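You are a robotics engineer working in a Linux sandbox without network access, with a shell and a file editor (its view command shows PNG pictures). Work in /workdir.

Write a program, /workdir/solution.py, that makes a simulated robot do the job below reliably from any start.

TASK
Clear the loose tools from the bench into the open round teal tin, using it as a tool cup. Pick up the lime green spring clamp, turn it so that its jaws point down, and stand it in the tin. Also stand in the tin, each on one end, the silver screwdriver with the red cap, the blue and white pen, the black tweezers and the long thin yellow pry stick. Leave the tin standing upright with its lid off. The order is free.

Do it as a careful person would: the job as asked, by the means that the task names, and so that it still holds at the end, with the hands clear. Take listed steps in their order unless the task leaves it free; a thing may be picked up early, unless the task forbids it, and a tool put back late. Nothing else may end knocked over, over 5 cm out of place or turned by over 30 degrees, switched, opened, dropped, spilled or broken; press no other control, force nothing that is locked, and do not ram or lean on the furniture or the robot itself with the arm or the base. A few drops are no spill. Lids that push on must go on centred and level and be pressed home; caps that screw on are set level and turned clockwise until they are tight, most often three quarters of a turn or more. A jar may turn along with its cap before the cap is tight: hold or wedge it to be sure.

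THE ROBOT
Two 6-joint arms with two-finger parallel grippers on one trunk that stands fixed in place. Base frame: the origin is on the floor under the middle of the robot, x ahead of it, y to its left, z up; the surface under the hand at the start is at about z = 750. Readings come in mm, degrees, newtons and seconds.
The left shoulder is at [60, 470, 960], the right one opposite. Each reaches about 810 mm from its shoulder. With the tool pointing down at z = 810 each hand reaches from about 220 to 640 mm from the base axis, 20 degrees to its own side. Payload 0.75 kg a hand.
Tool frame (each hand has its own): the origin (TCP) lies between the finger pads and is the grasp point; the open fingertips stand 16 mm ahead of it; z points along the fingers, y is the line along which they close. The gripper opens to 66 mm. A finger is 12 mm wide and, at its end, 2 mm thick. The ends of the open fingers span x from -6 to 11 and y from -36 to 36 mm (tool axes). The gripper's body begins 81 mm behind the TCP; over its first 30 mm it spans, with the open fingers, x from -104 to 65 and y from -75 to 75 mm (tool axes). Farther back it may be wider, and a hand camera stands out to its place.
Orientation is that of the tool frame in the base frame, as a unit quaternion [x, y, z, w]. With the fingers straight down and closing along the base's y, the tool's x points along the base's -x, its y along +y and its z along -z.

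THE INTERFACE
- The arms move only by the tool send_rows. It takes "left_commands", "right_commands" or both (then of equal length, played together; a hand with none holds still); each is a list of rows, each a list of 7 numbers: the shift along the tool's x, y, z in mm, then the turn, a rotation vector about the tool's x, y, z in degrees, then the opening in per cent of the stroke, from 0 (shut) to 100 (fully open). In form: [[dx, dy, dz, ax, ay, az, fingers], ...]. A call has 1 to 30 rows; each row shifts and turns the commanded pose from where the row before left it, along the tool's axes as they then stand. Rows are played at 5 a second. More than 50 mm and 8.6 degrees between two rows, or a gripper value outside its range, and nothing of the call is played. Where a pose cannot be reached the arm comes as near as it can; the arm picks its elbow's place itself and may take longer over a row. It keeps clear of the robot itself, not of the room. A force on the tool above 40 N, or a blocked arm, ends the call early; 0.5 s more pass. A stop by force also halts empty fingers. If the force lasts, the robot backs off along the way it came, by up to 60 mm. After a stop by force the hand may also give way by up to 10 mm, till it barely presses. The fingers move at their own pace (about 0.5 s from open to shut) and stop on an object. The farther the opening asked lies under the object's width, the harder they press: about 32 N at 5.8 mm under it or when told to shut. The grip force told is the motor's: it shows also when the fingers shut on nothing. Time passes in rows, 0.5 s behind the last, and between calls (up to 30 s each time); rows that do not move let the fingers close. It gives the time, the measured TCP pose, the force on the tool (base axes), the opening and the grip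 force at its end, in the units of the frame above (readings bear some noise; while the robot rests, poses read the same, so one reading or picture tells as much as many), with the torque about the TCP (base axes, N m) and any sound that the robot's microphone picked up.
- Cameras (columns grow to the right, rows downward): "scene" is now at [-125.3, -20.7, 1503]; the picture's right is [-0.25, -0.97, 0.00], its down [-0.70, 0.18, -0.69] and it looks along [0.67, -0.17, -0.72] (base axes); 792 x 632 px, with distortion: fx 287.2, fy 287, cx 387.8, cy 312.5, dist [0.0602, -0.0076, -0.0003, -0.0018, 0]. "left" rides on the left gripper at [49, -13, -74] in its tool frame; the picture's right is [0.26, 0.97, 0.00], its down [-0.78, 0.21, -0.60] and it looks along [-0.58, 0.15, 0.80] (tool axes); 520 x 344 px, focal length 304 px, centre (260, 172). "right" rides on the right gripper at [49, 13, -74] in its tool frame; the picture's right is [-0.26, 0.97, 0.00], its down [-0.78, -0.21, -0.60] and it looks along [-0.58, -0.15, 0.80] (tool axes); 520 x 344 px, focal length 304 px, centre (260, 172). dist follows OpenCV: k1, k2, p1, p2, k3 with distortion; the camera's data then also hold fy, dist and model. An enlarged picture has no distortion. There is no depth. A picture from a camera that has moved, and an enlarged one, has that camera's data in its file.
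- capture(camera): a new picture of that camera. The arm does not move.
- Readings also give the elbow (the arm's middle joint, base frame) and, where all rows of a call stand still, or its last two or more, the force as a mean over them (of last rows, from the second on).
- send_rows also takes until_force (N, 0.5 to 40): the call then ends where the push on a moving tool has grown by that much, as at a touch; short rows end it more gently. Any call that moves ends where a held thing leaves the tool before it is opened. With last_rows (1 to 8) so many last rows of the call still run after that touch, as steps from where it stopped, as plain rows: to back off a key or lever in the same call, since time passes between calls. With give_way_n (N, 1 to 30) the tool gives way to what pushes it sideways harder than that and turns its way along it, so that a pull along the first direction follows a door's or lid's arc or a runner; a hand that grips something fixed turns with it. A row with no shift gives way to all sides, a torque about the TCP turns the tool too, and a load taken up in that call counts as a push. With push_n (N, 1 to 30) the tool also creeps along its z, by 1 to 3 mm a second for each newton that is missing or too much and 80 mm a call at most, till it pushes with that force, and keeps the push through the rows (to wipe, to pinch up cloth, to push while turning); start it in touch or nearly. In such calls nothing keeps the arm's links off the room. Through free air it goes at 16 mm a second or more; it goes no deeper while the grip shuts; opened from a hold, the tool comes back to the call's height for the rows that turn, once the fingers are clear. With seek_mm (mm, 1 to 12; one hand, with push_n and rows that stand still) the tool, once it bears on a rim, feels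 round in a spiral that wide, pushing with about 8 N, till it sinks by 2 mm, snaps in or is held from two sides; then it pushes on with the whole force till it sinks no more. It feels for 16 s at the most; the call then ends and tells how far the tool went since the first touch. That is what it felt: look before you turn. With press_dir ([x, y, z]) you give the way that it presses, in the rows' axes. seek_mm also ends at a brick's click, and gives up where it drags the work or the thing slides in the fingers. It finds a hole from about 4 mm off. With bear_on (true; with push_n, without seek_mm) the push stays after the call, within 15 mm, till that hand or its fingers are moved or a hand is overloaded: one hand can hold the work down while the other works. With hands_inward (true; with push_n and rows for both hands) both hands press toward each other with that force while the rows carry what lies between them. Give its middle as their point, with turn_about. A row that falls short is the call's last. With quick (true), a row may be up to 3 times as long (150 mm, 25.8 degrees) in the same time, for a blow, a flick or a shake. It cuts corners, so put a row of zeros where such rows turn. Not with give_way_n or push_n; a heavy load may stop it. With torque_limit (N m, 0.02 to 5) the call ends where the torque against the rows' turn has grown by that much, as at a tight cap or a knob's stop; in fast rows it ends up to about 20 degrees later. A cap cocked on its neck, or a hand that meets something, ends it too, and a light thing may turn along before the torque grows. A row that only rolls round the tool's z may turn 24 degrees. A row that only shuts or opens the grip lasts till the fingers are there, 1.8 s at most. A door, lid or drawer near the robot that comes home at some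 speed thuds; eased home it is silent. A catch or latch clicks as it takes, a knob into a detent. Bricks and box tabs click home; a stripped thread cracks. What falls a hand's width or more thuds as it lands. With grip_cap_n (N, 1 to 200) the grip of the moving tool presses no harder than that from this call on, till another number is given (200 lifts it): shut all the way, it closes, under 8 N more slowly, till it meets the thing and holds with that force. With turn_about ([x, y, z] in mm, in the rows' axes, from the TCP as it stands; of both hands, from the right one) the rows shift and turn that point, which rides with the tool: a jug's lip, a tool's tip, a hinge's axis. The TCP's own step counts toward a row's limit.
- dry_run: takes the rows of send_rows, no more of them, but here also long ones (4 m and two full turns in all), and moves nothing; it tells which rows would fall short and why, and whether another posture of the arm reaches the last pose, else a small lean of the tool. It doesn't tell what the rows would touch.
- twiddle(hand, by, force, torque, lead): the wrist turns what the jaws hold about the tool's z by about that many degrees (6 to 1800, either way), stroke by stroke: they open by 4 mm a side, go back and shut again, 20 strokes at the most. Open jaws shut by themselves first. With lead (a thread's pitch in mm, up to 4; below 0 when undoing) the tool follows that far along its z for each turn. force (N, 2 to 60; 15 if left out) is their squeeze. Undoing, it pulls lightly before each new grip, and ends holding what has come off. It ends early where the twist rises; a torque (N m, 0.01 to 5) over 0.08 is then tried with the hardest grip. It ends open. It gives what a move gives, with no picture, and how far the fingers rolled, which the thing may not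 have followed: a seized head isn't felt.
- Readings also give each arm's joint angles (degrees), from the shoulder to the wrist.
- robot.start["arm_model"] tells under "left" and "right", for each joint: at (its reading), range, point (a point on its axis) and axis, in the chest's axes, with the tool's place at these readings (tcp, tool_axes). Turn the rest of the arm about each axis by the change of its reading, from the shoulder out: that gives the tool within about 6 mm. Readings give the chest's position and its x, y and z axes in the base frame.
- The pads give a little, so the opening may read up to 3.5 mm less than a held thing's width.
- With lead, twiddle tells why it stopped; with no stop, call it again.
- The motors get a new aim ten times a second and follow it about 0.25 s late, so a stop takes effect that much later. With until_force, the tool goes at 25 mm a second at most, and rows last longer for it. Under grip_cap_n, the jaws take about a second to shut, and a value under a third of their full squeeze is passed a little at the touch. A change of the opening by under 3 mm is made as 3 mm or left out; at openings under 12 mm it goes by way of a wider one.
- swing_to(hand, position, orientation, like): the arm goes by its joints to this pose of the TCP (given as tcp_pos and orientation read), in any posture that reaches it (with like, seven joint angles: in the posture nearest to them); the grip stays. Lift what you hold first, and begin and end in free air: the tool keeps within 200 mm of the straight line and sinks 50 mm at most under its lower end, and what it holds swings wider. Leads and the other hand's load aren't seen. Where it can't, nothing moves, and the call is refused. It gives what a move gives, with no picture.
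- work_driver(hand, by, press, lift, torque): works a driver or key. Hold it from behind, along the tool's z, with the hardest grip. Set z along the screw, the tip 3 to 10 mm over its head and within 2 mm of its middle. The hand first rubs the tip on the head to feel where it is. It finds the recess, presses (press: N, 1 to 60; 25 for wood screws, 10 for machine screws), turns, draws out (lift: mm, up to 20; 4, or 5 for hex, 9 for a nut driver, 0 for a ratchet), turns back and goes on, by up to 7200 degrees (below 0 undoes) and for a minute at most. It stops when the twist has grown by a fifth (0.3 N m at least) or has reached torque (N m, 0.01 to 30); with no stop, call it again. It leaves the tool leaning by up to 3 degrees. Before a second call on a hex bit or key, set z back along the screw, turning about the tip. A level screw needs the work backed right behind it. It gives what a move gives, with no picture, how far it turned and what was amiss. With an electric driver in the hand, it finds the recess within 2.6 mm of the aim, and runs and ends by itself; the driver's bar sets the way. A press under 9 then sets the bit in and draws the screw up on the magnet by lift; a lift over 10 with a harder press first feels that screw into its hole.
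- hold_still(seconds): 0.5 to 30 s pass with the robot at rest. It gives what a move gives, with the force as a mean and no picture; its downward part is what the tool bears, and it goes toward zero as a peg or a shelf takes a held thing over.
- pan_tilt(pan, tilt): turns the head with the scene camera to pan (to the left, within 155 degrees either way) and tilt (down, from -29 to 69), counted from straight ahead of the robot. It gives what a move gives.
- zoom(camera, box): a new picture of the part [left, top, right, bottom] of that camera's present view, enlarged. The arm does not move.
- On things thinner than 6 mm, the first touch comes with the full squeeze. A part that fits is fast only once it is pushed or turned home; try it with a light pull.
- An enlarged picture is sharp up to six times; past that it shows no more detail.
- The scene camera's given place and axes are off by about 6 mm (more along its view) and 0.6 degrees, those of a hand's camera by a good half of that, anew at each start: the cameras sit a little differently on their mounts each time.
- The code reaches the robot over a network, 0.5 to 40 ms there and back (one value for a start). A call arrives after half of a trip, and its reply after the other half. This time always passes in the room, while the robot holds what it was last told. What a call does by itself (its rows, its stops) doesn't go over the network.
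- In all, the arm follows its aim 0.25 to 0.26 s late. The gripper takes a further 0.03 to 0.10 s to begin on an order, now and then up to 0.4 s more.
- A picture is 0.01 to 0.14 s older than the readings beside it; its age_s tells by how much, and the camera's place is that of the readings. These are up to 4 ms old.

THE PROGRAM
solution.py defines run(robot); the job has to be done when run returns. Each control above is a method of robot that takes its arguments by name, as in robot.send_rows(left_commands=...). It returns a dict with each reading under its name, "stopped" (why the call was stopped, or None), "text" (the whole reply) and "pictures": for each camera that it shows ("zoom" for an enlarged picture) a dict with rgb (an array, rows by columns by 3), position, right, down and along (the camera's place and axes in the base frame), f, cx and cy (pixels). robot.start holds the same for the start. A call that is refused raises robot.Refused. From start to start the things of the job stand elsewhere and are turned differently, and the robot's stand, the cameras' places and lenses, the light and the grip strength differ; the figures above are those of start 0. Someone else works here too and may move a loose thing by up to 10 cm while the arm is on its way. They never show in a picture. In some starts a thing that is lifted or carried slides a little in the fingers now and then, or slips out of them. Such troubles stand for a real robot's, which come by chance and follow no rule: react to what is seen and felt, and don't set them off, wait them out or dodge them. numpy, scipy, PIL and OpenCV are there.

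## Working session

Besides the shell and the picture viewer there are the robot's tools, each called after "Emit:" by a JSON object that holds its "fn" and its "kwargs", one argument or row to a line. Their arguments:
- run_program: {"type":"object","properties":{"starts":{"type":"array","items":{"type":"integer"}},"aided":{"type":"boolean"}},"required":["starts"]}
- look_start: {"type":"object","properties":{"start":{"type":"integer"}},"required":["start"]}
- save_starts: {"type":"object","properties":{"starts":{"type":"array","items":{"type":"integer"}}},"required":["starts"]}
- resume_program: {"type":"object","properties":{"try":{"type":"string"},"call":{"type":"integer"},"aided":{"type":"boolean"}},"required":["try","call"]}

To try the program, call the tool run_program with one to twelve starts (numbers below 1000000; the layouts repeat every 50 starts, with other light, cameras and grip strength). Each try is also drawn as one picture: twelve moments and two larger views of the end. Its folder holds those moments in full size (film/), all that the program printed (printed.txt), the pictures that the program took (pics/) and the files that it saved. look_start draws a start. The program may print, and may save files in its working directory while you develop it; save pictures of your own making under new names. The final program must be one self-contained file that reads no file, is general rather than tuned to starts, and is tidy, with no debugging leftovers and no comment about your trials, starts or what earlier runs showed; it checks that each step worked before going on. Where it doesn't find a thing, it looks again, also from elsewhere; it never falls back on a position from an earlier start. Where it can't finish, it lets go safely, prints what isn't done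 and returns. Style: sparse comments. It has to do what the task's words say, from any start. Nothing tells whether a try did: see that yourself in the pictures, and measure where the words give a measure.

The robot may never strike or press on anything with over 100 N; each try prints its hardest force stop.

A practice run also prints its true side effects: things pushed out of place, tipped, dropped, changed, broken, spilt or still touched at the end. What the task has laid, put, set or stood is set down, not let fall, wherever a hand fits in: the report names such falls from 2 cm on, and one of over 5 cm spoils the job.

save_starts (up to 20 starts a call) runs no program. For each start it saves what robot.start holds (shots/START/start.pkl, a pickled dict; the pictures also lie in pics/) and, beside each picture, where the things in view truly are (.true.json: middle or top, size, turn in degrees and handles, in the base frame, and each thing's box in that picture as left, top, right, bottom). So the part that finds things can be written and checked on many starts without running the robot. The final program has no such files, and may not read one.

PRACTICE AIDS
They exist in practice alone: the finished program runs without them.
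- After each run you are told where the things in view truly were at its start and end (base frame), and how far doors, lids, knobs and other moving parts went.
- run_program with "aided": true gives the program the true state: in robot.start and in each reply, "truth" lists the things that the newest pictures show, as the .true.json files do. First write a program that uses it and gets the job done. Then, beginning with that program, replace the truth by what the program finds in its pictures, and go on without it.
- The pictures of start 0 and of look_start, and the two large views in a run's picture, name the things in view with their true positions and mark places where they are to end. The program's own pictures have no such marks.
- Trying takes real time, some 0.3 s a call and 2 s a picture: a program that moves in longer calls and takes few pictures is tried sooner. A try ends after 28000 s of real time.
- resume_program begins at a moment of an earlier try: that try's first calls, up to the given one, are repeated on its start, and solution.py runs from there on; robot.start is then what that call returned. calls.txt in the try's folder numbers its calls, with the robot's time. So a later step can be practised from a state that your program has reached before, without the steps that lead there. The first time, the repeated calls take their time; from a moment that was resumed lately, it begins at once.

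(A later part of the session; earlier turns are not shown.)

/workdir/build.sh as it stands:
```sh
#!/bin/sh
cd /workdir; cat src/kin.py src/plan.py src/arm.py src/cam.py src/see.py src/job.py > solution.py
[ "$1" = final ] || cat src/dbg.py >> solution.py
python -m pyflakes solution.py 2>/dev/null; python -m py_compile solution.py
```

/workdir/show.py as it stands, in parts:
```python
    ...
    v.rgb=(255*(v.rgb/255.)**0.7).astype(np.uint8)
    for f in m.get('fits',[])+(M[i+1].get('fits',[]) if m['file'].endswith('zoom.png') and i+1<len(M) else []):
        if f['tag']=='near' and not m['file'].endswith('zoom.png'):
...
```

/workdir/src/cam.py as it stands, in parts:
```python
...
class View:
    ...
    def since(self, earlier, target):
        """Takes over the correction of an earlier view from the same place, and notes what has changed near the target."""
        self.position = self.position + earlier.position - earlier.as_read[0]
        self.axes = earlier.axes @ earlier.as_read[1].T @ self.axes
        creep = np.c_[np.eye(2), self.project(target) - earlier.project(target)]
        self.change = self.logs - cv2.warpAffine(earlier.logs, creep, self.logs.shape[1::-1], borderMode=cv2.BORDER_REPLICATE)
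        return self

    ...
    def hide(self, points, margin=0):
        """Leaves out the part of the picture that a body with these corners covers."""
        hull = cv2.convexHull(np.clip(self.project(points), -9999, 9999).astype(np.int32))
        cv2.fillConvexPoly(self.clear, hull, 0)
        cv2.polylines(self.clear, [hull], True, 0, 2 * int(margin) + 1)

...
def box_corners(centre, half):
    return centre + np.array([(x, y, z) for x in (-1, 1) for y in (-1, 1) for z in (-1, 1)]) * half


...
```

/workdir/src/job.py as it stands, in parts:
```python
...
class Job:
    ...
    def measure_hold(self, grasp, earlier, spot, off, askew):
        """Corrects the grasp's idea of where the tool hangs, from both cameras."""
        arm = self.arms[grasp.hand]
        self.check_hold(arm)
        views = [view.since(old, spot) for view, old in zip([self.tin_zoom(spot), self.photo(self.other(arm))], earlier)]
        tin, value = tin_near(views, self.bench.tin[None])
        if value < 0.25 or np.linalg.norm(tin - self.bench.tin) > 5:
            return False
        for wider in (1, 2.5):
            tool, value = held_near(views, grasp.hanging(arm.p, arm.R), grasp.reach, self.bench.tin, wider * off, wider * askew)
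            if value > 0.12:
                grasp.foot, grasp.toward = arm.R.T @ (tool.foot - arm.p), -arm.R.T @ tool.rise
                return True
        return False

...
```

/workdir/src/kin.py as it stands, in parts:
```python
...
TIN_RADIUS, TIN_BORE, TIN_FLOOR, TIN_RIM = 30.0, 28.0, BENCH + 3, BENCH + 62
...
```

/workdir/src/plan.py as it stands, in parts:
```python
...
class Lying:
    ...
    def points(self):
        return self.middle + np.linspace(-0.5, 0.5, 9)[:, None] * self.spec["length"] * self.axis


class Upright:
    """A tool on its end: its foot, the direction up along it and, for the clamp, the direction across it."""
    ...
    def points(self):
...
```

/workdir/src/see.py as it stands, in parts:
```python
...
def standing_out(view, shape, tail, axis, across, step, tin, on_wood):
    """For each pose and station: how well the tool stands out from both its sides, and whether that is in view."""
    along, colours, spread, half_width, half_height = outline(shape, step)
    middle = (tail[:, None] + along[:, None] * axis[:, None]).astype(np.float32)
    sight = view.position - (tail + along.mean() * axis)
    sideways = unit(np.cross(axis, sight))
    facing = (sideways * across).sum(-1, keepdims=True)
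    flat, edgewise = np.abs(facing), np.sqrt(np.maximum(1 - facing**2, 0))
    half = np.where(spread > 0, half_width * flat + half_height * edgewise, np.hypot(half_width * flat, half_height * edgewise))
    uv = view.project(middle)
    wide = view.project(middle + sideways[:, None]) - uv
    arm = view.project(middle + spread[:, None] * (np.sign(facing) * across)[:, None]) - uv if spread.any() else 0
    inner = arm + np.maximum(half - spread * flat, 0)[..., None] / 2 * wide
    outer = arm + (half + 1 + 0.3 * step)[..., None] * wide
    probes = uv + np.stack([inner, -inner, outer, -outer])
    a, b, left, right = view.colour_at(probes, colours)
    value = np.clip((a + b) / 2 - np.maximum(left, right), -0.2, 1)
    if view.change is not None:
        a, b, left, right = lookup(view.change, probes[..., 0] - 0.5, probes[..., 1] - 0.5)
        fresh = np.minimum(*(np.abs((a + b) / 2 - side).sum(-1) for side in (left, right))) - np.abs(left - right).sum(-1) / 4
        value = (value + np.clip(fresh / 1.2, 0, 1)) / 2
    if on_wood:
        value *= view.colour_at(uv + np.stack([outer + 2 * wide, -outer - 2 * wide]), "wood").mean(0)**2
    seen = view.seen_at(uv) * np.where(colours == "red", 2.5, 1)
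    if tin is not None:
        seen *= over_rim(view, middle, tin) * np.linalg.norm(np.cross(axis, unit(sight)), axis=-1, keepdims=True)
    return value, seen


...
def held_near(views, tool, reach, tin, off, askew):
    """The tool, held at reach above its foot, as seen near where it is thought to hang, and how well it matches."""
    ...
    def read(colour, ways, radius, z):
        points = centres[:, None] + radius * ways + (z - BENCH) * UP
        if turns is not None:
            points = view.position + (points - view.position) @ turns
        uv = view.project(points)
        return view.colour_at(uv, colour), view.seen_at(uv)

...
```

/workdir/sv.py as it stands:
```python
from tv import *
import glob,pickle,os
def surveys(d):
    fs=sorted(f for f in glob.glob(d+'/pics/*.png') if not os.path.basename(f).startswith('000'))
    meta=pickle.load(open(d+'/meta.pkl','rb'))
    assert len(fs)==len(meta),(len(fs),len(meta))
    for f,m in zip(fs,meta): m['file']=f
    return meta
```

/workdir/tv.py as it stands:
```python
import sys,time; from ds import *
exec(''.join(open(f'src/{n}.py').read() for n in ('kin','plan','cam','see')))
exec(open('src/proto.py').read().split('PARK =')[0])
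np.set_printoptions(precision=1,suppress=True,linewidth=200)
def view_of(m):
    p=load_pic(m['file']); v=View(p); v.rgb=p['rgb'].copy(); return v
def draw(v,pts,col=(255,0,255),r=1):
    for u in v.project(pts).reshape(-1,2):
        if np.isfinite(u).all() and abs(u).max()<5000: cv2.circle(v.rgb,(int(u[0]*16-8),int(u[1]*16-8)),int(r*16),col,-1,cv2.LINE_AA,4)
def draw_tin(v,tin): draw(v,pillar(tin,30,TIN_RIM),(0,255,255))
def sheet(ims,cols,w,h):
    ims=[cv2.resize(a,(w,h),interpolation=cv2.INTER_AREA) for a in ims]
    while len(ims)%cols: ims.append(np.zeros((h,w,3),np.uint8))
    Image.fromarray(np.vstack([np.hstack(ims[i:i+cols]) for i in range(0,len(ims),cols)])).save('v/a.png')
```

View /workdir/v/a.png

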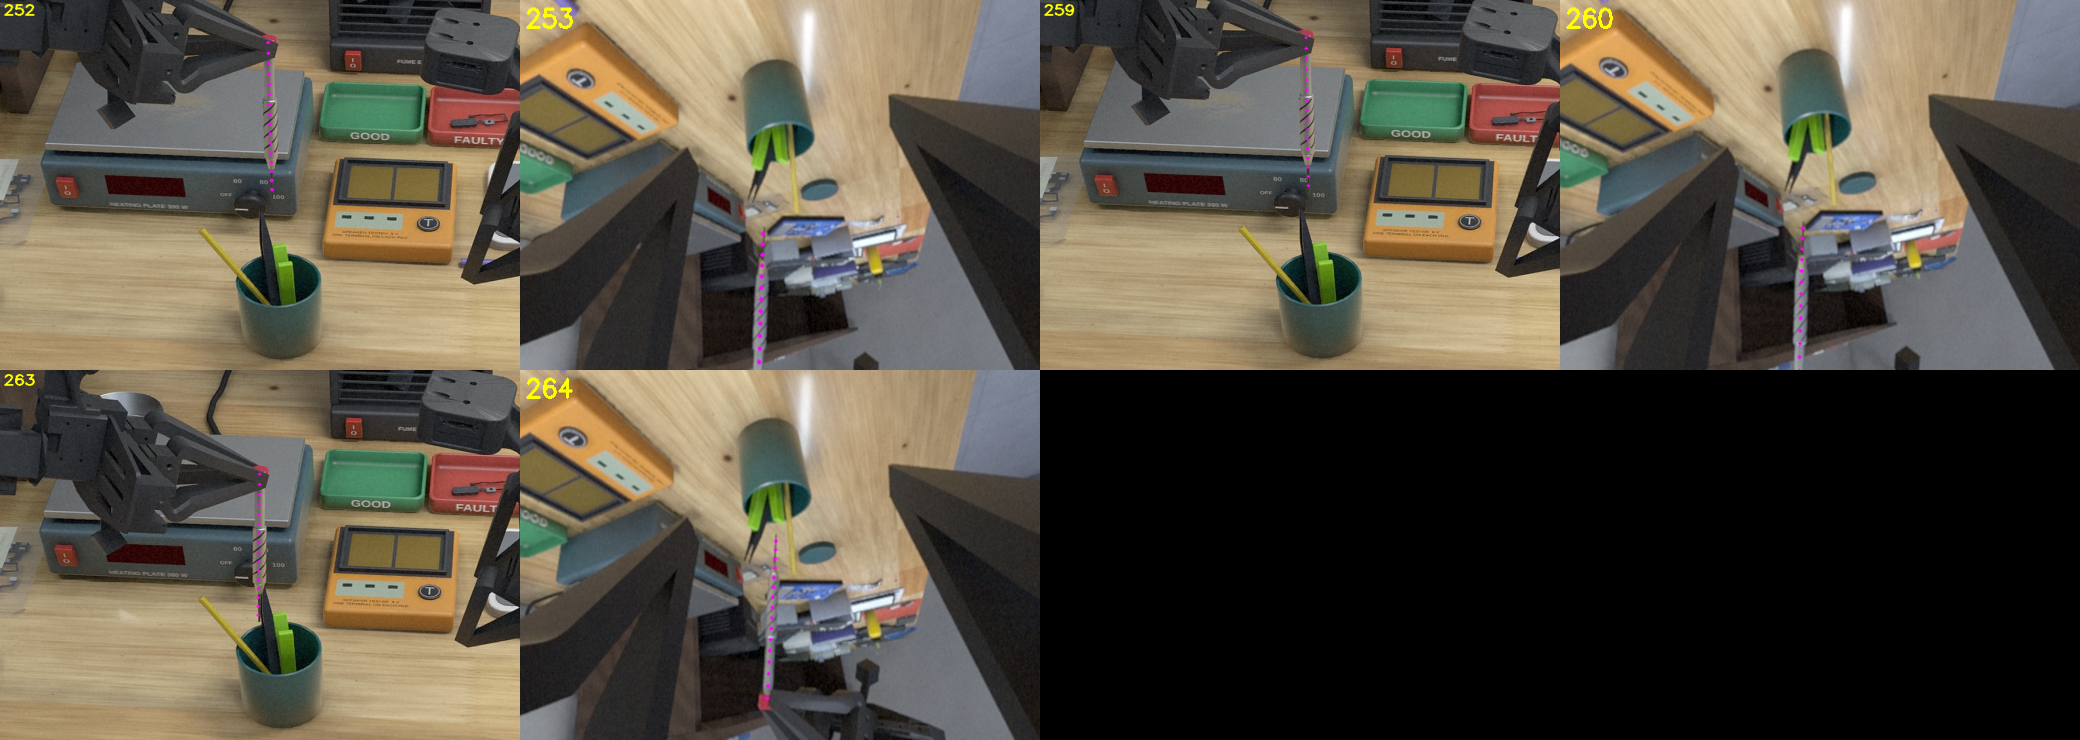

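```bash
cd /workdir && cat > t16.py <<'E'
from sv import *
import sys
from multiprocessing import Pool
src=open('src/see.py').read()
def variant(k):
    s=src
    if k>=1: s=s.replace('np.clip(fresh / 1.2, 0, 1)','np.clip(fresh / 0.7, 0, 1)')
    if k>=2: s=s.replace('value = (value + np.clip(fresh / 0.7, 0, 1)) / 2','value = 0.3*value + 0.7*np.clip(fresh / 0.7, 0, 1)')
    exec(s,globals())
def cases(d):
    M=surveys(d); last=None
    for i,m in enumerate(M):
        fs=m.get('fits',[])
        al=[f for f in fs if f['tag']=='align']
        if al:
            j=max(k for k in range(i) if M[k]['file'].endswith('zoom.png')); last=(M[j],m,al[-1])
        hs=[f for f in fs if f['tag']=='held']
        if hs: yield d,last,M[i-1],m,hs[0]
def one(c):
    d,(z0,s0,al),z1,s1,f=c; out=[]
    for k in (0,1,2):
        variant(k)
        e=[view_of(z0),view_of(s0)]; e[1].position,e[1].axes=al['cam'][0]
        vs=[view_of(z1).since(e[0],f['tin']),view_of(s1).since(e[1],f['tin'])]
        t=f['prior']; pr=Upright(t['name'],t['end'],t['foot'],t['rise'],t['across'])
        first=t['foot'][2]>TIN_RIM+40
        r,v=held_near(vs,pr,f['reach'],f['tin'],*((12,5) if first else (3,2)))
        # null: swap old and new for the colour, keep it from the true place
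        pr2=Upright(t['name'],t['end'],r.foot+[0,0,0]+np.array([-25,25,0.])*(1 if s1['file'].endswith('left.png') else np.array([1,-1,1])),t['rise'],t['across'])
        for vv in vs: vv.hide(box_corners(r.points()[::len(r.points())-1][:,None],5).reshape(-1,3),1)
        r2,v2=held_near(vs,pr2,f['reach'],f['tin'],12,5)
        out.append('%.2f/%.2f %4.1f'%(v,v2,np.linalg.norm((r.foot-f['tool']['foot'])[:2])))
    return '%s %d %s '%(d[5:],s1['n'],t['name'][:3])+' | '.join(out)
C=[c for d in sys.argv[2:] for c in cases(d) if c[4]['prior']['name'][:3] in sys.argv[1]]
with Pool(8) as p:
    for l in p.map(one,C): print(l)
E
nproc; time python t16.py scr runs/024_* runs/021_start5[278]
```

```text
2
024_start59 432 scr 0.12/-0.02  0.8 | 0.15/-0.02  0.2 | 0.20/0.01  0.2
024_start59 436 scr 0.10/-0.02  0.1 | 0.18/-0.01  0.3 | 0.32/0.02  0.4
024_start61 253 scr 0.11/-0.02  0.0 | 0.18/-0.02  0.2 | 0.27/-0.01  1.2
024_start61 260 scr 0.14/-0.02  0.3 | 0.21/-0.02  0.4 | 0.30/-0.02  0.4
024_start61 264 scr 0.20/-0.03  0.1 | 0.26/-0.02  1.0 | 0.39/-0.00  1.1
024_start62 274 scr 0.15/-0.03  0.2 | 0.20/-0.03  0.5 | 0.29/-0.03  2.4
024_start62 278 scr 0.20/-0.02  0.1 | 0.27/-0.01  0.1 | 0.36/0.01  0.2
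024_start63 337 scr 0.29/-0.02  0.1 | 0.34/-0.01  0.4 | 0.42/0.01  0.4
024_start63 341 scr 0.36/-0.02  0.1 | 0.43/-0.01  0.6 | 0.48/0.01  0.7
024_start64 220 scr 0.14/-0.03  0.2 | 0.20/-0.03  0.2 | 0.33/-0.01  0.2
024_start64 224 scr 0.26/-0.03  0.2 | 0.31/-0.02  0.6 | 0.42/0.05  0.3
024_start65 242 scr 0.25/-0.02  0.5 | 0.34/-0.03  1.2 | 0.43/0.14  0.6
024_start65 246 scr 0.31/-0.02  0.1 | 0.38/-0.01  0.4 | 0.46/-0.01  0.7
024_start66 274 scr 0.22/-0.02  1.1 | 0.28/0.01  1.2 | 0.37/0.12  0.8
024_start66 278 scr 0.28/-0.03  0.1 | 0.35/-0.02  0.2 | 0.45/-0.01  0.5
024_start67 270 scr 0.21/-0.02  0.0 | 0.26/-0.02  0.4 | 0.35/0.13  0.9
024_start67 274 scr 0.24/-0.03  0.0 | 0.32/-0.01  0.6 | 0.41/-0.01  0.5
021_start52 290 scr 0.00/-0.02 23.2 | 0.05/-0.01  0.7 | 0.28/0.06 21.5
021_start52 296 scr 0.15/-0.03  0.7 | 0.19/-0.02  0.2 | 0.35/-0.01  0.8
021_start52 300 scr 0.16/-0.02  0.5 | 0.26/-0.00  0.6 | 0.40/0.02  0.1
021_start57 261 scr 0.12/-0.02  0.5 | 0.15/-0.02  1.1 | 0.23/0.00  1.1
021_start57 265 scr 0.23/-0.02  0.1 | 0.29/-0.02  0.6 | 0.41/-0.01  0.5
021_start58 270 scr 0.16/-0.01  0.8 | 0.21/0.01  0.1 | 0.30/0.05  0.2
021_start58 274 scr 0.31/-0.02  0.0 | 0.35/-0.01  0.1 | 0.44/0.04  0.6
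real	1m0.646s
user	1m49.443s
sys	0m2.705s
```

```bash
cd /workdir && sed -i "s/value = 0.3\*value + 0.7\*np/value = 0.4*value + 0.6*np/; s/for k in (0,1,2)/for k in (0,2)/" t16.py && python t16.py scr runs/024_start{59,61,65,66,67} runs/021_start5[27] | awk '{printf "%s %s %s %s %s %s %s %s; ", $1,$2,$3,$4,$5,$6,$7,$8} END{print ""}'; python t16.py cla,twe,sti,pen runs/024_start{61,63,66} | awk '{printf "%s %s %s %s %s %s; ", $3,$4,$5,$6,$7,$8} END{print ""}'
```

```text
024_start59 432 scr 0.12/-0.02 0.8 | 0.18/-0.01 0.2; 024_start59 436 scr 0.10/-0.02 0.1 | 0.26/0.00 0.2; 024_start61 253 scr 0.11/-0.02 0.0 | 0.22/-0.01 0.3; 024_start61 260 scr 0.14/-0.02 0.3 | 0.25/-0.02 0.5; 024_start61 264 scr 0.20/-0.03 0.1 | 0.32/-0.01 1.1; 024_start65 242 scr 0.28/-0.03 0.1 | 0.39/-0.02 1.3; 024_start65 246 scr 0.31/-0.02 0.1 | 0.41/-0.01 0.8; 024_start66 274 scr 0.22/-0.02 0.6 | 0.32/0.01 0.3; 024_start66 278 scr 0.28/-0.03 0.1 | 0.40/-0.01 0.5; 024_start67 270 scr 0.21/-0.02 0.1 | 0.30/-0.02 0.7; 024_start67 274 scr 0.24/-0.03 0.1 | 0.37/-0.01 0.7; 021_start52 290 scr 0.05/-0.03 20.3 | 0.22/0.01 19.5; 021_start52 296 scr 0.16/-0.03 0.1 | 0.28/-0.01 0.0; 021_start52 300 scr 0.16/-0.02 0.3 | 0.33/0.01 0.3; 021_start57 261 scr 0.12/-0.02 1.3 | 0.19/0.03 0.7; 021_start57 265 scr 0.23/-0.02 0.1 | 0.35/-0.01 0.6; 
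cla 0.50/0.08 0.4 | 0.56/0.21 0.5; cla 0.53/0.11 0.1 | 0.59/0.22 0.3; twe 0.45/0.03 0.2 | 0.51/0.27 1.0; twe 0.53/0.03 0.2 | 0.56/0.17 0.2; sti 0.44/0.07 0.1 | 0.48/0.01 0.2; sti 0.62/-0.03 0.1 | 0.67/0.01 0.5; pen 0.30/-0.02 0.5 | 0.36/-0.01 0.4; pen 0.43/-0.02 0.1 | 0.50/0.03 0.3; cla 0.42/0.07 0.0 | 0.45/0.10 0.2; cla 0.45/0.08 0.1 | 0.48/0.10 0.7; twe 0.56/-0.02 0.1 | 0.58/0.03 1.0; twe 0.53/-0.02 0.0 | 0.54/-0.02 0.3; sti 0.66/-0.02 0.1 | 0.69/-0.02 0.1; sti 0.64/-0.02 0.0 | 0.70/-0.02 0.5; pen 0.38/-0.02 0.0 | 0.43/0.01 0.6; pen 0.50/-0.02 0.0 | 0.57/-0.00 0.2; cla 0.38/0.00 1.3 | 0.42/0.27 0.7; cla 0.52/0.01 0.0 | 0.55/0.22 1.4; twe 0.50/0.14 1.2 | 0.55/0.26 1.0; twe 0.53/-0.03 0.1 | 0.56/0.02 0.4; sti 0.52/0.16 0.1 | 0.58/0.03 0.2; sti 0.63/-0.03 0.0 | 0.67/-0.01 0.6; pen 0.37/-0.03 0.2 | 0.42/0.00 0.7; pen 0.47/-0.03 0.2 | 0.53/-0.02 1.2; 
```

```bash
cd /workdir && python - <<'E'
p='src/see.py'; s=open(p).read()
s=s.replace('value = (value + np.clip(fresh / 1.2, 0, 1)) / 2','value = 0.4 * value + 0.6 * np.clip(fresh / 0.7, 0, 1)')
open(p,'w').write(s)
p='src/job.py'; s=open(p).read()
s=s.replace('            if value > 0.12:\n','            if value > (0.12 if tool.name == "screwdriver" else 0.2):\n')
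open(p,'w').write(s)
E
./build.sh; sed -i 's/float(w\[2\])<0.22: out.append(.<%s:held/float(w[2])<(0.2 if cur[:3]=="scr" else 0.3): out.append(\x27<%s:held/' ev.py; grep -n held ev.py; grep -A12 "PICK screwdriver left" runs/024_start67/log.txt | cut -c1-150 | head -8;  awk '$1>=255 && $1<=264' runs/024_start66/trace.txt | cut -c1-140
```

```text
16:        elif w[1]=='held' and float(w[2])<(0.2 if cur[:3]=="scr" else 0.3): out.append('<%s:held %s>'%(w[0],w[2]))
243 PICK screwdriver left [1.0 121.0 33.0 0.0 0.0 2.2]
245   near 0.56 [-2.0 0.9] 8.25
248   near 0.48 [3.8 6.1] 0.45
251   near 0.43 [1.3 -0.3] 0.47
254   near 0.47 [-0.6 -0.7] -0.00
260   felt True [2.3 -1.6 -9.7] astray [2.6 -0.7] force [-4.8 7.0 11.1]
263   lifted 9.60 grip z 4.58
267   align 0.68 tin 0.63 [441.0 44.3] [1.0 -3.9 0.6] [-3.4 -11.2 3.5]
255 l feel<pick      p [380.6 146.2 771.2] cmd-p [-3.2 1.7 -7.2] F [-1.5 0.1 6.4] w 31.5/32 g 0 q [  49   33  102  -15   38 -122]
256 l feel<pick      p [380.6 147.1 768.4] cmd-p [-2.9 0.3 -6.4] F [-3.3 1.6 6.1] w 31.5/32 g 0 q [  49   33  102  -14   37 -123]
257 l feel<pick      p [380.0 148.0 764.5] cmd-p [-2.0 -1.5 -4.5] F [-8.5 9.9 6.0] w 31.5/32 g 0 q [  49   34  102  -15   37 -123]
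258 l feel<pick      p [380.9 146.9 761.7] cmd-p [-2.3 -1.7 -3.7] F [-8.9 10.4 5.8] w 31.5/32 g 0 q [  49   35  101  -15   37 -123]
259 l feel<pick      p [381.8 145.7 760.4] cmd-p [-3.1 -1.3 -4.4] F [-9.0 10.0 6.0] w 31.5/32 g 0 q [  49   35  101  -15   37 -123]
260 l feel<pick      p [381.9 145.8 758.6] cmd-p [-3.4 -1.7 -4.6] F [-7.3 9.9 6.8] w 31.5/32 g 0 q [  49   35  101  -15   37 -122]
261 l feel<pick      p [381.9 144.9 757.7] cmd-p [-3.7 -1.1 -5.7] F [-5.9 8.2 6.0] w 31.5/32 g 0 q [  49   35  101  -15   37 -122]
262 l feel<pick      p [381.8 144.6 756.4] cmd-p [-3.9 -0.7 -6.4] F [-4.4 5.9 5.7] w 31.5/32 g 0 q [  49   35  101  -15   37 -122]
263 l feel<pick      p [382.2 144.2 754.7] cmd-p [-4.6 -0.1 -6.7] F [-2.3 3.3 5.9] w 31.5/32 g 0 q [  49   36  101  -15   36 -122]
264 l feel<pick      p [383.2 143.4 753.9] cmd-p [-6.0 1.1 -7.9] F [0.2 -0.2 5.6] w 31.5/32 g 0 q [  49   36  101  -15   36 -122]
```

Emit:
{"fn": "run_program", "kwargs": {
  "starts": [64,14,20,21,22,23,24,25],
  "aided": true
}}

```text
start 64: the program ran to its end; ended at 407 s after 357 calls; force stops 0; side effects: clamp was dragged, not carried; picture: runs/025_start64/film.png
truly, at the start (base frame, mm): lime spring clamp middle [605.0, -40.0, 755.0], turned -69.0 degrees; teal tin top [546.0, 93.0, 754.0], turned 113.0 degrees; red capped screwdriver middle [476.0, 158.0, 755.0], turned 90.0 degrees; blue pen middle [497.0, -196.0, 755.0], turned -21.0 degrees; black tweezers middle [519.0, 265.0, 754.0], turned 11.0 degrees; yellow pry stick middle [489.0, 358.0, 752.0], turned -11.0 degrees; red capped screwdriver swivel middle [476.0, 223.0, 755.0], turned to -0.0 degrees (shut 0.0, open 360.0); black tweezers leg middle [519.0, 261.0, 754.0], turned to -0.0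 degrees (shut 0.0, open 4.0); teal tin lid middle [600.0, 330.0, 755.0], turned -90.0 degrees; teal tin middle [546.0, 93.0, 781.0], turned 113.0 degrees; shielded earpiece speaker middle [697.0, 330.0, 754.0], turned -88.0 degrees; heating plate switch middle [713.0, 260.0, 782.0], turned to -9.0 degrees (shut -9.0, open 9.0); small glue cap middle [475.0, 629.0, 751.0], turned -90.0 degrees; squeezed glue tube middle [548.0, 594.0, 757.0], turned -90.0 degrees; blue test board middle [673.0, 494.0, 757.0], turned -45.0 degrees; clear mixed flex bag middle [723.0, 332.0, 754.0]
truly, at the end (base frame, mm): lime spring clamp middle [641.0, -47.0, 755.0], turned -104.0 degrees; teal tin top [545.0, 92.0, 754.0], turned 113.0 degrees; red capped screwdriver middle [556.0, 86.0, 802.0], turned -6.0 degrees; blue pen middle [559.0, 77.0, 812.0], turned 174.0 degrees; black tweezers middle [558.0, 96.0, 800.0], turned 0.0 degrees; yellow pry stick middle [552.0, 108.0, 804.0], turned 27.0 degrees; small glue cap middle [475.0, 629.0, 751.0], turned -90.0 degrees; squeezed glue tube middle [548.0, 594.0, 757.0], turned -90.0 degrees; teal tin lid middle [600.0, 330.0, 755.0], turned -90.0 degrees; pink pick middle [642.0, 620.0, 761.0], turned -28.0 degrees; right white box middle [642.0, 631.0, 778.0], turned -93.0 degrees; blue test board middle [673.0, 494.0, 757.0], turned -45.0 degrees; large foam tray middle [571.0, 748.0, 761.0], turned -95.0 degrees; white tablet frame middle [561.0, 753.0, 753.0], turned -96.0 degrees
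truly, parts that move: red capped screwdriver swivel turns from 0 (shut) to 360 (open) degrees: -0 at the start, -0 to 31.5 on the way, 31.5 at the end; black tweezers leg turns from 0 (shut) to 4 (open) degrees: -0 at the start, -0 to 3.9 on the way, -0 at the end; heating plate switch turns from -9 (shut) to 9 (open) degrees: -9 at the start, -9 to -9 on the way, -9 at the end; clamp arm turns from 0 (shut) to 28 (open) degrees: -0 at the start, -0 to -0 on the way, -0 at the end; test button slides from 0 (shut) to 2 (open) mm: -0 at the start, -0 to -0 on the way, -0 at the end; heat dial turns from 0 (shut) to 180 (open) degrees: 0 at the start, 0 to 0 on the way, 0 at the end; cleaner start button slides from 0 (shut) to 2 (open) mm: -0 at the start, -0 to -0 on the way, -0 at the end; cleaner lid turns from 0 (shut) to 105 (open) degrees: -0 at the start, -0 to -0 on the way, -0 at the end
clamp: it is not in the fingers
clamp: it is not in the fingers
clamp: it is not in the fingers
clamp: no hand can get at it
clamp: no hand can get at it
clamp: no hand can get at it
Not done: the clamp is not in the tin.

start 14: the program ran to its end; ended at 498 s after 418 calls; force stops 1, the hardest at 40 N; side effects: none; picture: runs/025_start14/film.png
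truly, at the start (base frame, mm): lime spring clamp middle [605.0, -40.0, 755.0], turned -69.0 degrees; teal tin top [546.0, 93.0, 754.0], turned 113.0 degrees; red capped screwdriver middle [476.0, 158.0, 755.0], turned 90.0 degrees; blue pen middle [497.0, -196.0, 755.0], turned -21.0 degrees; black tweezers middle [519.0, 265.0, 754.0], turned 11.0 degrees; yellow pry stick middle [489.0, 358.0, 752.0], turned -11.0 degrees; red capped screwdriver swivel middle [476.0, 223.0, 755.0], turned to -0.0 degrees (shut 0.0, open 360.0); black tweezers leg middle [519.0, 261.0, 754.0], turned to -0.0 degrees (shut 0.0, open 4.0); teal tin middle [546.0, 93.0, 781.0], turned 113.0 degrees; teal tin lid middle [600.0, 330.0, 755.0], turned -90.0 degrees; heating plate switch middle [713.0, 260.0, 782.0], turned to -9.0 degrees (shut -9.0, open 9.0); heat dial middle [703.0, 114.0, 779.0], turned to 0.0 degrees (shut 0.0, open 180.0); shielded earpiece speaker middle [697.0, 330.0, 754.0], turned -88.0 degrees; clamp arm middle [590.0, -46.0, 755.0], turned to -0.0 degrees (shut 0.0, open 28.0); clear mixed flex bag middle [723.0, 332.0, 754.0]; curing button middle [720.0, -490.0, 813.0], slid to -0.0 (shut 0.0, open 2.0)
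truly, at the end (base frame, mm): lime spring clamp middle [558.0, 86.0, 792.0], turned -75.0 degrees; teal tin top [546.0, 93.0, 754.0], turned 113.0 degrees; red capped screwdriver middle [558.0, 104.0, 804.0], turned -4.0 degrees; blue pen middle [529.0, 105.0, 811.0], turned -75.0 degrees; black tweezers middle [558.0, 94.0, 798.0], turned -8.0 degrees; yellow pry stick middle [555.0, 89.0, 806.0], turned -9.0 degrees; small glue cap middle [475.0, 629.0, 751.0], turned -90.0 degrees; squeezed glue tube middle [548.0, 594.0, 757.0], turned -90.0 degrees; teal tin lid middle [600.0, 330.0, 755.0], turned -90.0 degrees; pink pick middle [642.0, 620.0, 761.0], turned -28.0 degrees; right white box middle [642.0, 631.0, 778.0], turned -93.0 degrees; blue test board middle [673.0, 494.0, 757.0], turned -45.0 degrees; large foam tray middle [571.0, 748.0, 761.0], turned -95.0 degrees; white tablet frame middle [561.0, 753.0, 753.0], turned -96.0 degrees
truly, parts that move: red capped screwdriver swivel turns from 0 (shut) to 360 (open) degrees: -0 at the start, -0 to 10 on the way, 10 at the end; black tweezers leg turns from 0 (shut) to 4 (open) degrees: -0 at the start, -0 to 3.9 on the way, -0 at the end; heating plate switch turns from -9 (shut) to 9 (open) degrees: -9 at the start, -9 to -9 on the way, -9 at the end; heat dial turns from 0 (shut) to 180 (open) degrees: 0 at the start, 0 to 0 on the way, 0 at the end; clamp arm turns from 0 (shut) to 28 (open) degrees: -0 at the start, -0 to 28 on the way, -0 at the end; curing button slides from 0 (shut) to 2 (open) mm: -0 at the start, -0 to -0 on the way, -0 at the end; test button slides from 0 (shut) to 2 (open) mm: -0 at the start, -0 to -0 on the way, -0 at the end; cleaner start button slides from 0 (shut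) to 2 (open) mm: -0 at the start, -0 to -0 on the way, -0 at the end
clamp: it is not in the fingers

start 20: the program ran to its end; ended at 767 s after 578 calls; force stops 23, the hardest at 40 N; side effects: none; picture: runs/025_start20/film.png
truly, at the start (base frame, mm): lime spring clamp middle [545.0, -49.0, 755.0], turned -90.0 degrees; teal tin top [457.0, 96.0, 754.0], turned 4.0 degrees; red capped screwdriver middle [326.0, 94.0, 754.0], turned 119.0 degrees; blue pen middle [353.0, -184.0, 755.0], turned 72.0 degrees; black tweezers middle [549.0, 128.0, 754.0], turned -118.0 degrees; yellow pry stick middle [418.0, 211.0, 752.0], turned -14.0 degrees; red capped screwdriver swivel middle [294.0, 150.0, 754.0], turned to 0.0 degrees (shut 0.0, open 360.0); teal tin middle [457.0, 96.0, 781.0], turned 4.0 degrees; teal tin lid middle [500.0, 330.0, 755.0], turned -90.0 degrees; black tweezers leg middle [545.0, 130.0, 754.0], turned to -0.0 degrees (shut 0.0, open 4.0); heating plate switch middle [613.0, 260.0, 782.0], turned to -9.0 degrees (shut -9.0, open 9.0); heat dial middle [603.0, 114.0, 779.0], turned to 0.0 degrees (shut 0.0, open 180.0); shielded earpiece speaker middle [597.0, 330.0, 754.0], turned -88.0 degrees; clamp arm middle [529.0, -49.0, 755.0], turned to -0.0 degrees (shut 0.0, open 28.0); clear mixed flex bag middle [623.0, 332.0, 754.0]; slim earpiece speaker middle [625.0, 331.0, 753.0], turned -91.0 degrees
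truly, at the end (base frame, mm): lime spring clamp middle [545.0, -49.0, 755.0], turned -90.0 degrees; teal tin top [439.0, 100.0, 754.0], turned 2.0 degrees; red capped screwdriver middle [451.0, 111.0, 804.0], turned -3.0 degrees; blue pen middle [451.0, 79.0, 820.0], turned -37.0 degrees; black tweezers middle [450.0, 102.0, 801.0], turned -175.0 degrees; yellow pry stick middle [457.0, 235.0, 752.0], turned -169.0 degrees; squeezed glue tube middle [448.0, 594.0, 757.0], turned -90.0 degrees; teal tin lid middle [500.0, 330.0, 755.0], turned -90.0 degrees; pink pick middle [542.0, 620.0, 761.0], turned -28.0 degrees; right white box middle [542.0, 631.0, 778.0], turned -93.0 degrees; blue test board middle [573.0, 494.0, 757.0], turned -45.0 degrees; curing button middle [620.0, -490.0, 813.0], slid to -0.0 (shut 0.0, open 2.0); removed phone display middle [574.0, 669.0, 807.0], turned -128.0 degrees; white film scrap middle [472.0, 740.0, 763.0], turned -60.0 degrees; large foam tray middle [471.0, 748.0, 761.0], turned -95.0 degrees; white film scrap middle [496.0, 739.0, 763.0], turned -62.0 degrees
truly, parts that move: red capped screwdriver swivel turns from 0 (shut) to 360 (open) degrees: 0 at the start, -5.5 to 28.9 on the way, 28.9 at the end; black tweezers leg turns from 0 (shut) to 4 (open) degrees: -0 at the start, -0 to 3.9 on the way, -0 at the end; heating plate switch turns from -9 (shut) to 9 (open) degrees: -9 at the start, -9 to -9 on the way, -9 at the end; heat dial turns from 0 (shut) to 180 (open) degrees: 0 at the start, 0 to 0 on the way, 0 at the end; clamp arm turns from 0 (shut) to 28 (open) degrees: -0 at the start, -0 to -0 on the way, -0 at the end; curing button slides from 0 (shut) to 2 (open) mm: -0 at the start, -0 to -0 on the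 way, -0 at the end; cleaner start button slides from 0 (shut) to 2 (open) mm: -0 at the start, -0 to -0 on the way, -0 at the end; cleaner lid turns from 0 (shut) to 105 (open) degrees: -0 at the start, -0 to -0 on the way, -0 at the end
clamp: it is not in the fingers
clamp: it is not in the fingers
clamp: the hand is not over it
stick: it is not in the fingers
stick: it is not in the fingers
stick: it is not where it was
clamp: it is not in the fingers
clamp: it is not in the fingers
clamp: it is not in the fingers
stick: it is not where it was
stick: it is not where it was
stick: it is not where it was
Not done: the clamp is not in the tin.
Not done: the stick is not in the tin.

start 21: the program ran to its end; ended at 468 s after 412 calls; force stops 0; side effects: none; picture: runs/025_start21/film.png
truly, at the start (base frame, mm): lime spring clamp middle [535.0, -30.0, 755.0], turned -81.0 degrees; teal tin top [353.0, -68.0, 754.0], turned -68.0 degrees; red capped screwdriver middle [358.0, -6.0, 754.0], turned 177.0 degrees; blue pen middle [465.0, -261.0, 755.0], turned 116.0 degrees; black tweezers middle [421.0, 129.0, 754.0], turned -47.0 degrees; yellow pry stick middle [336.0, 271.0, 752.0], turned 91.0 degrees; black tweezers leg middle [417.0, 126.0, 754.0], turned to -0.0 degrees (shut 0.0, open 4.0); teal tin lid middle [500.0, 280.0, 755.0], turned -90.0 degrees; teal tin middle [353.0, -68.0, 781.0], turned -68.0 degrees; red capped screwdriver swivel middle [294.0, -3.0, 754.0], turned to 0.0 degrees (shut 0.0, open 360.0); heating plate switch middle [613.0, 210.0, 782.0], turned to -9.0 degrees (shut -9.0, open 9.0); heat dial middle [603.0, 64.0, 779.0], turned to 0.0 degrees (shut 0.0, open 180.0); clamp arm middle [519.0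, -33.0, 755.0], turned to -0.0 degrees (shut 0.0, open 28.0); shielded earpiece speaker middle [597.0, 280.0, 754.0], turned -88.0 degrees; clear mixed flex bag middle [623.0, 282.0, 754.0]; slim earpiece speaker middle [625.0, 281.0, 753.0], turned -91.0 degrees
truly, at the end (base frame, mm): lime spring clamp middle [360.0, -82.0, 792.0], turned -103.0 degrees; teal tin top [354.0, -68.0, 754.0], turned -68.0 degrees; red capped screwdriver middle [368.0, -67.0, 803.0], turned -27.0 degrees; blue pen middle [374.0, -61.0, 814.0], turned 150.0 degrees; black tweezers middle [363.0, -74.0, 798.0], turned -27.0 degrees; yellow pry stick middle [350.0, -48.0, 808.0], turned -127.0 degrees; small glue cap middle [375.0, 579.0, 751.0], turned -90.0 degrees; squeezed glue tube middle [448.0, 544.0, 757.0], turned -90.0 degrees; right white box middle [542.0, 582.0, 778.0], turned -93.0 degrees; pink pick middle [542.0, 570.0, 761.0], turned -28.0 degrees; white film scrap middle [471.0, 690.0, 763.0], turned -60.0 degrees; removed phone display middle [574.0, 619.0, 807.0], turned -128.0 degrees; large foam tray middle [471.0, 699.0, 761.0], turned -95.0 degrees; purple pick case middle [562.0, 558.0, 758.0], turned -93.0 degrees; white tablet frame middle [461.0, 703.0, 753.0], turned -96.0 degrees; blue test board middle [573.0, 444.0, 757.0], turned -44.0 degrees
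truly, parts that move: black tweezers leg turns from 0 (shut) to 4 (open) degrees: -0 at the start, -0 to 3.9 on the way, -0 at the end; red capped screwdriver swivel turns from 0 (shut) to 360 (open) degrees: 0 at the start, 0 to 184.8 on the way, 154.7 at the end; heating plate switch turns from -9 (shut) to 9 (open) degrees: -9 at the start, -9 to -9 on the way, -9 at the end; heat dial turns from 0 (shut) to 180 (open) degrees: 0 at the start, 0 to 0 on the way, 0 at the end; clamp arm turns from 0 (shut) to 28 (open) degrees: -0 at the start, -0 to 28 on the way, -0 at the end; curing button slides from 0 (shut) to 2 (open) mm: -0 at the start, -0 to -0 on the way, -0 at the end; test button slides from 0 (shut) to 2 (open) mm: -0 at the start, -0 to -0 on the way, -0 at the end; cleaner start button slides from 0 (shut) to 2 (open) mm: -0 at the start, -0 to -0 on the way, -0 at the end

start 22: the program ran to its end; ended at 518 s after 469 calls; force stops 0; side effects: none; picture: runs/025_start22/film.png
truly, at the start (base frame, mm): lime spring clamp middle [506.0, -123.0, 755.0], turned 41.0 degrees; teal tin top [469.0, -39.0, 754.0], turned -89.0 degrees; red capped screwdriver middle [425.0, 114.0, 755.0], turned -55.0 degrees; blue pen middle [406.0, -237.0, 755.0], turned -71.0 degrees; black tweezers middle [577.0, 245.0, 754.0], turned 153.0 degrees; yellow pry stick middle [370.0, 318.0, 752.0], turned -102.0 degrees; teal tin middle [469.0, -39.0, 781.0], turned -89.0 degrees; clamp arm middle [517.0, -134.0, 755.0], turned to -0.0 degrees (shut 0.0, open 28.0); black tweezers leg middle [579.0, 249.0, 754.0], turned to -0.0 degrees (shut 0.0, open 4.0); teal tin lid middle [550.0, 330.0, 755.0], turned -90.0 degrees; glue brush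 middle [620.0, -112.0, 754.0], turned -90.0 degrees; heat dial middle [653.0, 114.0, 779.0], turned to 0.0 degrees (shut 0.0, open 180.0); heating plate switch middle [663.0, 260.0, 782.0], turned to -9.0 degrees (shut -9.0, open 9.0); test button middle [645.0, -25.0, 773.0], slid to -0.0 (shut 0.0, open 2.0); shielded earpiece speaker middle [647.0, 330.0, 754.0], turned -88.0 degrees; logic board middle [635.0, -210.0, 751.0], turned -86.0 degrees
truly, at the end (base frame, mm): lime spring clamp middle [453.0, -14.0, 792.0], turned 83.0 degrees; teal tin top [463.0, -28.0, 754.0], turned -81.0 degrees; red capped screwdriver middle [475.0, -29.0, 802.0], turned 11.0 degrees; blue pen middle [484.0, -36.0, 815.0], turned -166.0 degrees; black tweezers middle [473.0, -21.0, 798.0], turned 11.0 degrees; yellow pry stick middle [446.0, -18.0, 805.0], turned 103.0 degrees; squeezed glue tube middle [498.0, 594.0, 757.0], turned -90.0 degrees; teal tin lid middle [550.0, 330.0, 755.0], turned -90.0 degrees; pink pick middle [592.0, 620.0, 761.0], turned -28.0 degrees; right white box middle [592.0, 631.0, 778.0], turned -93.0 degrees; blue test board middle [623.0, 494.0, 757.0], turned -45.0 degrees; white film scrap middle [522.0, 740.0, 763.0], turned -60.0 degrees; curing button middle [670.0, -490.0, 813.0], slid to -0.0 (shut 0.0, open 2.0); large foam tray middle [521.0, 748.0, 761.0], turned -95.0 degrees; removed phone display middle [624.0, 669.0, 807.0], turned -128.0 degrees; white tablet frame middle [511.0, 753.0, 753.0], turned -96.0 degrees
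truly, parts that move: clamp arm turns from 0 (shut) to 28 (open) degrees: -0 at the start, -0 to 28 on the way, -0 at the end; black tweezers leg turns from 0 (shut) to 4 (open) degrees: -0 at the start, -0 to 3.9 on the way, -0 at the end; heat dial turns from 0 (shut) to 180 (open) degrees: 0 at the start, 0 to 0 on the way, 0 at the end; heating plate switch turns from -9 (shut) to 9 (open) degrees: -9 at the start, -9 to -9 on the way, -9 at the end; test button slides from 0 (shut) to 2 (open) mm: -0 at the start, -0 to -0 on the way, -0 at the end; curing button slides from 0 (shut) to 2 (open) mm: -0 at the start, -0 to -0 on the way, -0 at the end; red capped screwdriver swivel turns from 0 (shut) to 360 (open) degrees: -0 at the start, -26.5 to 22.9 on the way, 22.9 at the end; cleaner start button slides from 0 (shut) to 2 (open) mm: -0 at the start, -0 to -0 on the way, -0 at the end

start 23: the program ran to its end; ended at 418 s after 372 calls; force stops 0; side effects: none; picture: runs/025_start23/film.png
truly, at the start (base frame, mm): lime spring clamp middle [489.0, -62.0, 755.0], turned 35.0 degrees; teal tin top [570.0, -36.0, 754.0], turned -92.0 degrees; red capped screwdriver middle [455.0, 83.0, 755.0], turned 156.0 degrees; blue pen middle [437.0, -283.0, 755.0], turned 149.0 degrees; black tweezers middle [579.0, 150.0, 754.0], turned -61.0 degrees; yellow pry stick middle [464.0, 263.0, 752.0], turned 84.0 degrees; red capped screwdriver swivel middle [396.0, 109.0, 755.0], turned to -0.0 degrees (shut 0.0, open 360.0); teal tin lid middle [550.0, 280.0, 755.0], turned -90.0 degrees; black tweezers leg middle [575.0, 148.0, 754.0], turned to -0.0 degrees (shut 0.0, open 4.0); clamp arm middle [499.0, -75.0, 755.0], turned to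 -0.0 degrees (shut 0.0, open 28.0); heating plate switch middle [663.0, 210.0, 782.0], turned to -9.0 degrees (shut -9.0, open 9.0); teal tin middle [570.0, -36.0, 781.0], turned -92.0 degrees; shielded earpiece speaker middle [647.0, 280.0, 754.0], turned -88.0 degrees; heat dial middle [653.0, 64.0, 779.0], turned to 0.0 degrees (shut 0.0, open 180.0); clear mixed flex bag middle [673.0, 282.0, 754.0]; slim earpiece speaker middle [675.0, 281.0, 753.0], turned -91.0 degrees
truly, at the end (base frame, mm): lime spring clamp middle [568.0, -18.0, 793.0], turned 35.0 degrees; teal tin top [572.0, -34.0, 754.0], turned -92.0 degrees; red capped screwdriver middle [585.0, -48.0, 806.0], turned 12.0 degrees; blue pen middle [574.0, -58.0, 818.0], turned -35.0 degrees; black tweezers middle [582.0, -36.0, 798.0], turned 173.0 degrees; yellow pry stick middle [583.0, -32.0, 805.0], turned -10.0 degrees; small glue cap middle [425.0, 579.0, 751.0], turned -90.0 degrees; squeezed glue tube middle [498.0, 544.0, 757.0], turned -90.0 degrees; pink pick middle [592.0, 570.0, 761.0], turned -28.0 degrees; right white box middle [592.0, 581.0, 778.0], turned -93.0 degrees; large foam tray middle [521.0, 698.0, 761.0], turned -95.0 degrees; white tablet frame middle [511.0, 703.0, 753.0], turned -96.0 degrees; removed phone display middle [624.0, 619.0, 807.0], turned -128.0 degrees; purple pick case middle [612.0, 558.0, 758.0], turned -93.0 degrees; teal tin lid middle [550.0, 280.0, 755.0], turned -90.0 degrees; blue test board middle [623.0, 444.0, 757.0], turned -45.0 degrees
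truly, parts that move: red capped screwdriver swivel turns from 0 (shut) to 360 (open) degrees: -0 at the start, -0.1 to 3.3 on the way, 1.9 at the end; black tweezers leg turns from 0 (shut) to 4 (open) degrees: -0 at the start, -0 to 3.9 on the way, -0 at the end; clamp arm turns from 0 (shut) to 28 (open) degrees: -0 at the start, -0 to 28 on the way, -0 at the end; heating plate switch turns from -9 (shut) to 9 (open) degrees: -9 at the start, -9 to -9 on the way, -9 at the end; heat dial turns from 0 (shut) to 180 (open) degrees: 0 at the start, 0 to 0 on the way, 0 at the end; curing button slides from 0 (shut) to 2 (open) mm: -0 at the start, -0 to -0 on the way, -0 at the end; test button slides from 0 (shut) to 2 (open) mm: -0 at the start, -0 to -0 on the way, -0 at the end; cleaner lid turns from 0 (shut) to 105 (open) degrees: -0 at the start, -0 to -0 on the way, -0 at the end

start 24: the program ran to its end; ended at 537 s after 450 calls; force stops 0; side effects: none; picture: runs/025_start24/film.png
truly, at the start (base frame, mm): lime spring clamp middle [411.0, -140.0, 755.0], turned -78.0 degrees; teal tin top [514.0, 189.0, 754.0], turned -5.0 degrees; red capped screwdriver middle [338.0, 27.0, 755.0], turned -81.0 degrees; blue pen middle [395.0, -224.0, 755.0], turned -177.0 degrees; black tweezers middle [338.0, 241.0, 754.0], turned -86.0 degrees; yellow pry stick middle [376.0, 272.0, 752.0], turned -95.0 degrees; teal tin middle [514.0, 189.0, 781.0], turned -5.0 degrees; black tweezers leg middle [334.0, 241.0, 754.0], turned to -0.0 degrees (shut 0.0, open 4.0); red capped screwdriver swivel middle [348.0, -38.0, 755.0], turned to -0.0 degrees (shut 0.0, open 360.0); teal tin lid middle [500.0, 330.0, 755.0], turned -90.0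 degrees; heating plate switch middle [613.0, 260.0, 782.0], turned to -9.0 degrees (shut -9.0, open 9.0); clamp arm middle [395.0, -144.0, 755.0], turned to -0.0 degrees (shut 0.0, open 28.0); heat dial middle [603.0, 114.0, 779.0], turned to 0.0 degrees (shut 0.0, open 180.0); shielded earpiece speaker middle [597.0, 330.0, 754.0], turned -88.0 degrees; clear mixed flex bag middle [623.0, 332.0, 754.0]; slim earpiece speaker middle [625.0, 331.0, 753.0], turned -91.0 degrees
truly, at the end (base frame, mm): lime spring clamp middle [521.0, 175.0, 793.0], turned -113.0 degrees; teal tin top [511.0, 189.0, 754.0], turned -5.0 degrees; red capped screwdriver middle [525.0, 191.0, 802.0], turned -24.0 degrees; blue pen middle [532.0, 197.0, 814.0], turned 153.0 degrees; black tweezers middle [519.0, 183.0, 798.0], turned 159.0 degrees; yellow pry stick middle [499.0, 202.0, 804.0], turned 93.0 degrees; squeezed glue tube middle [448.0, 594.0, 757.0], turned -90.0 degrees; teal tin lid middle [500.0, 330.0, 755.0], turned -90.0 degrees; pink pick middle [542.0, 620.0, 761.0], turned -28.0 degrees; right white box middle [542.0, 632.0, 778.0], turned -93.0 degrees; blue test board middle [573.0, 494.0, 757.0], turned -44.0 degrees; curing button middle [620.0, -490.0, 813.0], slid to -0.0 (shut 0.0, open 2.0); removed phone display middle [574.0, 669.0, 807.0], turned -128.0 degrees; white film scrap middle [471.0, 740.0, 763.0], turned -60.0 degrees; glue pot lid middle [588.0, -353.0, 766.0], turned -90.0 degrees; large foam tray middle [471.0, 749.0, 761.0], turned -95.0 degrees
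truly, parts that move: black tweezers leg turns from 0 (shut) to 4 (open) degrees: -0 at the start, -0 to 3.9 on the way, -0 at the end; red capped screwdriver swivel turns from 0 (shut) to 360 (open) degrees: -0 at the start, -5 to 4.7 on the way, 4.7 at the end; heating plate switch turns from -9 (shut) to 9 (open) degrees: -9 at the start, -9 to -9 on the way, -9 at the end; clamp arm turns from 0 (shut) to 28 (open) degrees: -0 at the start, -0 to 28 on the way, -0 at the end; heat dial turns from 0 (shut) to 180 (open) degrees: 0 at the start, 0 to 0 on the way, 0 at the end; curing button slides from 0 (shut) to 2 (open) mm: -0 at the start, -0 to -0 on the way, -0 at the end; test button slides from 0 (shut) to 2 (open) mm: -0 at the start, -0 to -0 on the way, -0 at the end; cleaner start button slides from 0 (shut) to 2 (open) mm: -0 at the start, -0 to -0 on the way, -0 at the end

start 25: the program ran to its end; ended at 512 s after 449 calls; force stops 0; side effects: none; picture: runs/025_start25/film.png
truly, at the start (base frame, mm): lime spring clamp middle [505.0, -75.0, 755.0], turned -92.0 degrees; teal tin top [474.0, 18.0, 754.0], turned -14.0 degrees; red capped screwdriver middle [390.0, 119.0, 754.0], turned -142.0 degrees; blue pen middle [437.0, -126.0, 755.0], turned -77.0 degrees; black tweezers middle [553.0, 112.0, 754.0], turned -176.0 degrees; yellow pry stick middle [481.0, 220.0, 752.0], turned -69.0 degrees; teal tin middle [474.0, 18.0, 781.0], turned -14.0 degrees; clamp arm middle [489.0, -75.0, 755.0], turned to -0.0 degrees (shut 0.0, open 28.0); red capped screwdriver swivel middle [338.0, 79.0, 754.0], turned to 0.0 degrees (shut 0.0, open 360.0); teal tin lid middle [550.0, 330.0, 755.0], turned -90.0 degrees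; black tweezers leg middle [553.0, 116.0, 754.0], turned to -0.0 degrees (shut 0.0, open 4.0); glue brush middle [620.0, -112.0, 754.0], turned -90.0 degrees; test button middle [645.0, -25.0, 773.0], slid to -0.0 (shut 0.0, open 2.0); heating plate switch middle [663.0, 260.0, 782.0], turned to -9.0 degrees (shut -9.0, open 9.0); logic board middle [635.0, -210.0, 751.0], turned -86.0 degrees; heat dial middle [653.0, 114.0, 779.0], turned to 0.0 degrees (shut 0.0, open 180.0)
truly, at the end (base frame, mm): lime spring clamp middle [469.0, 19.0, 785.0], turned -162.0 degrees; teal tin top [474.0, 18.0, 754.0], turned -13.0 degrees; red capped screwdriver middle [465.0, 52.0, 755.0], turned -170.0 degrees; blue pen middle [475.0, 41.0, 820.0], turned 62.0 degrees; black tweezers middle [482.0, 7.0, 800.0], turned -15.0 degrees; yellow pry stick middle [485.0, 0.0, 806.0], turned 166.0 degrees; squeezed glue tube middle [498.0, 594.0, 757.0], turned -90.0 degrees; teal tin lid middle [550.0, 330.0, 755.0], turned -90.0 degrees; pink pick middle [592.0, 620.0, 761.0], turned -28.0 degrees; right white box middle [592.0, 631.0, 778.0], turned -93.0 degrees; blue test board middle [623.0, 494.0, 757.0], turned -45.0 degrees; white film scrap middle [522.0, 740.0, 763.0], turned -60.0 degrees; curing button middle [670.0, -490.0, 813.0], slid to -0.0 (shut 0.0, open 2.0); large foam tray middle [521.0, 748.0, 761.0], turned -95.0 degrees; removed phone display middle [624.0, 669.0, 807.0], turned -128.0 degrees; white tablet frame middle [511.0, 753.0, 753.0], turned -96.0 degrees
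truly, parts that move: clamp arm turns from 0 (shut) to 28 (open) degrees: -0 at the start, -0 to 28 on the way, -0 at the end; red capped screwdriver swivel turns from 0 (shut) to 360 (open) degrees: 0 at the start, -0.7 to 3.7 on the way, -0.1 at the end; black tweezers leg turns from 0 (shut) to 4 (open) degrees: -0 at the start, -0 to 3.9 on the way, -0 at the end; test button slides from 0 (shut) to 2 (open) mm: -0 at the start, -0 to -0 on the way, -0 at the end; heating plate switch turns from -9 (shut) to 9 (open) degrees: -9 at the start, -9 to -9 on the way, -9 at the end; heat dial turns from 0 (shut) to 180 (open) degrees: 0 at the start, 0 to 0 on the way, 0 at the end; curing button slides from 0 (shut) to 2 (open) mm: -0 at the start, -0 to -0 on the way, -0 at the end
tweezers: it is not in the fingers
```

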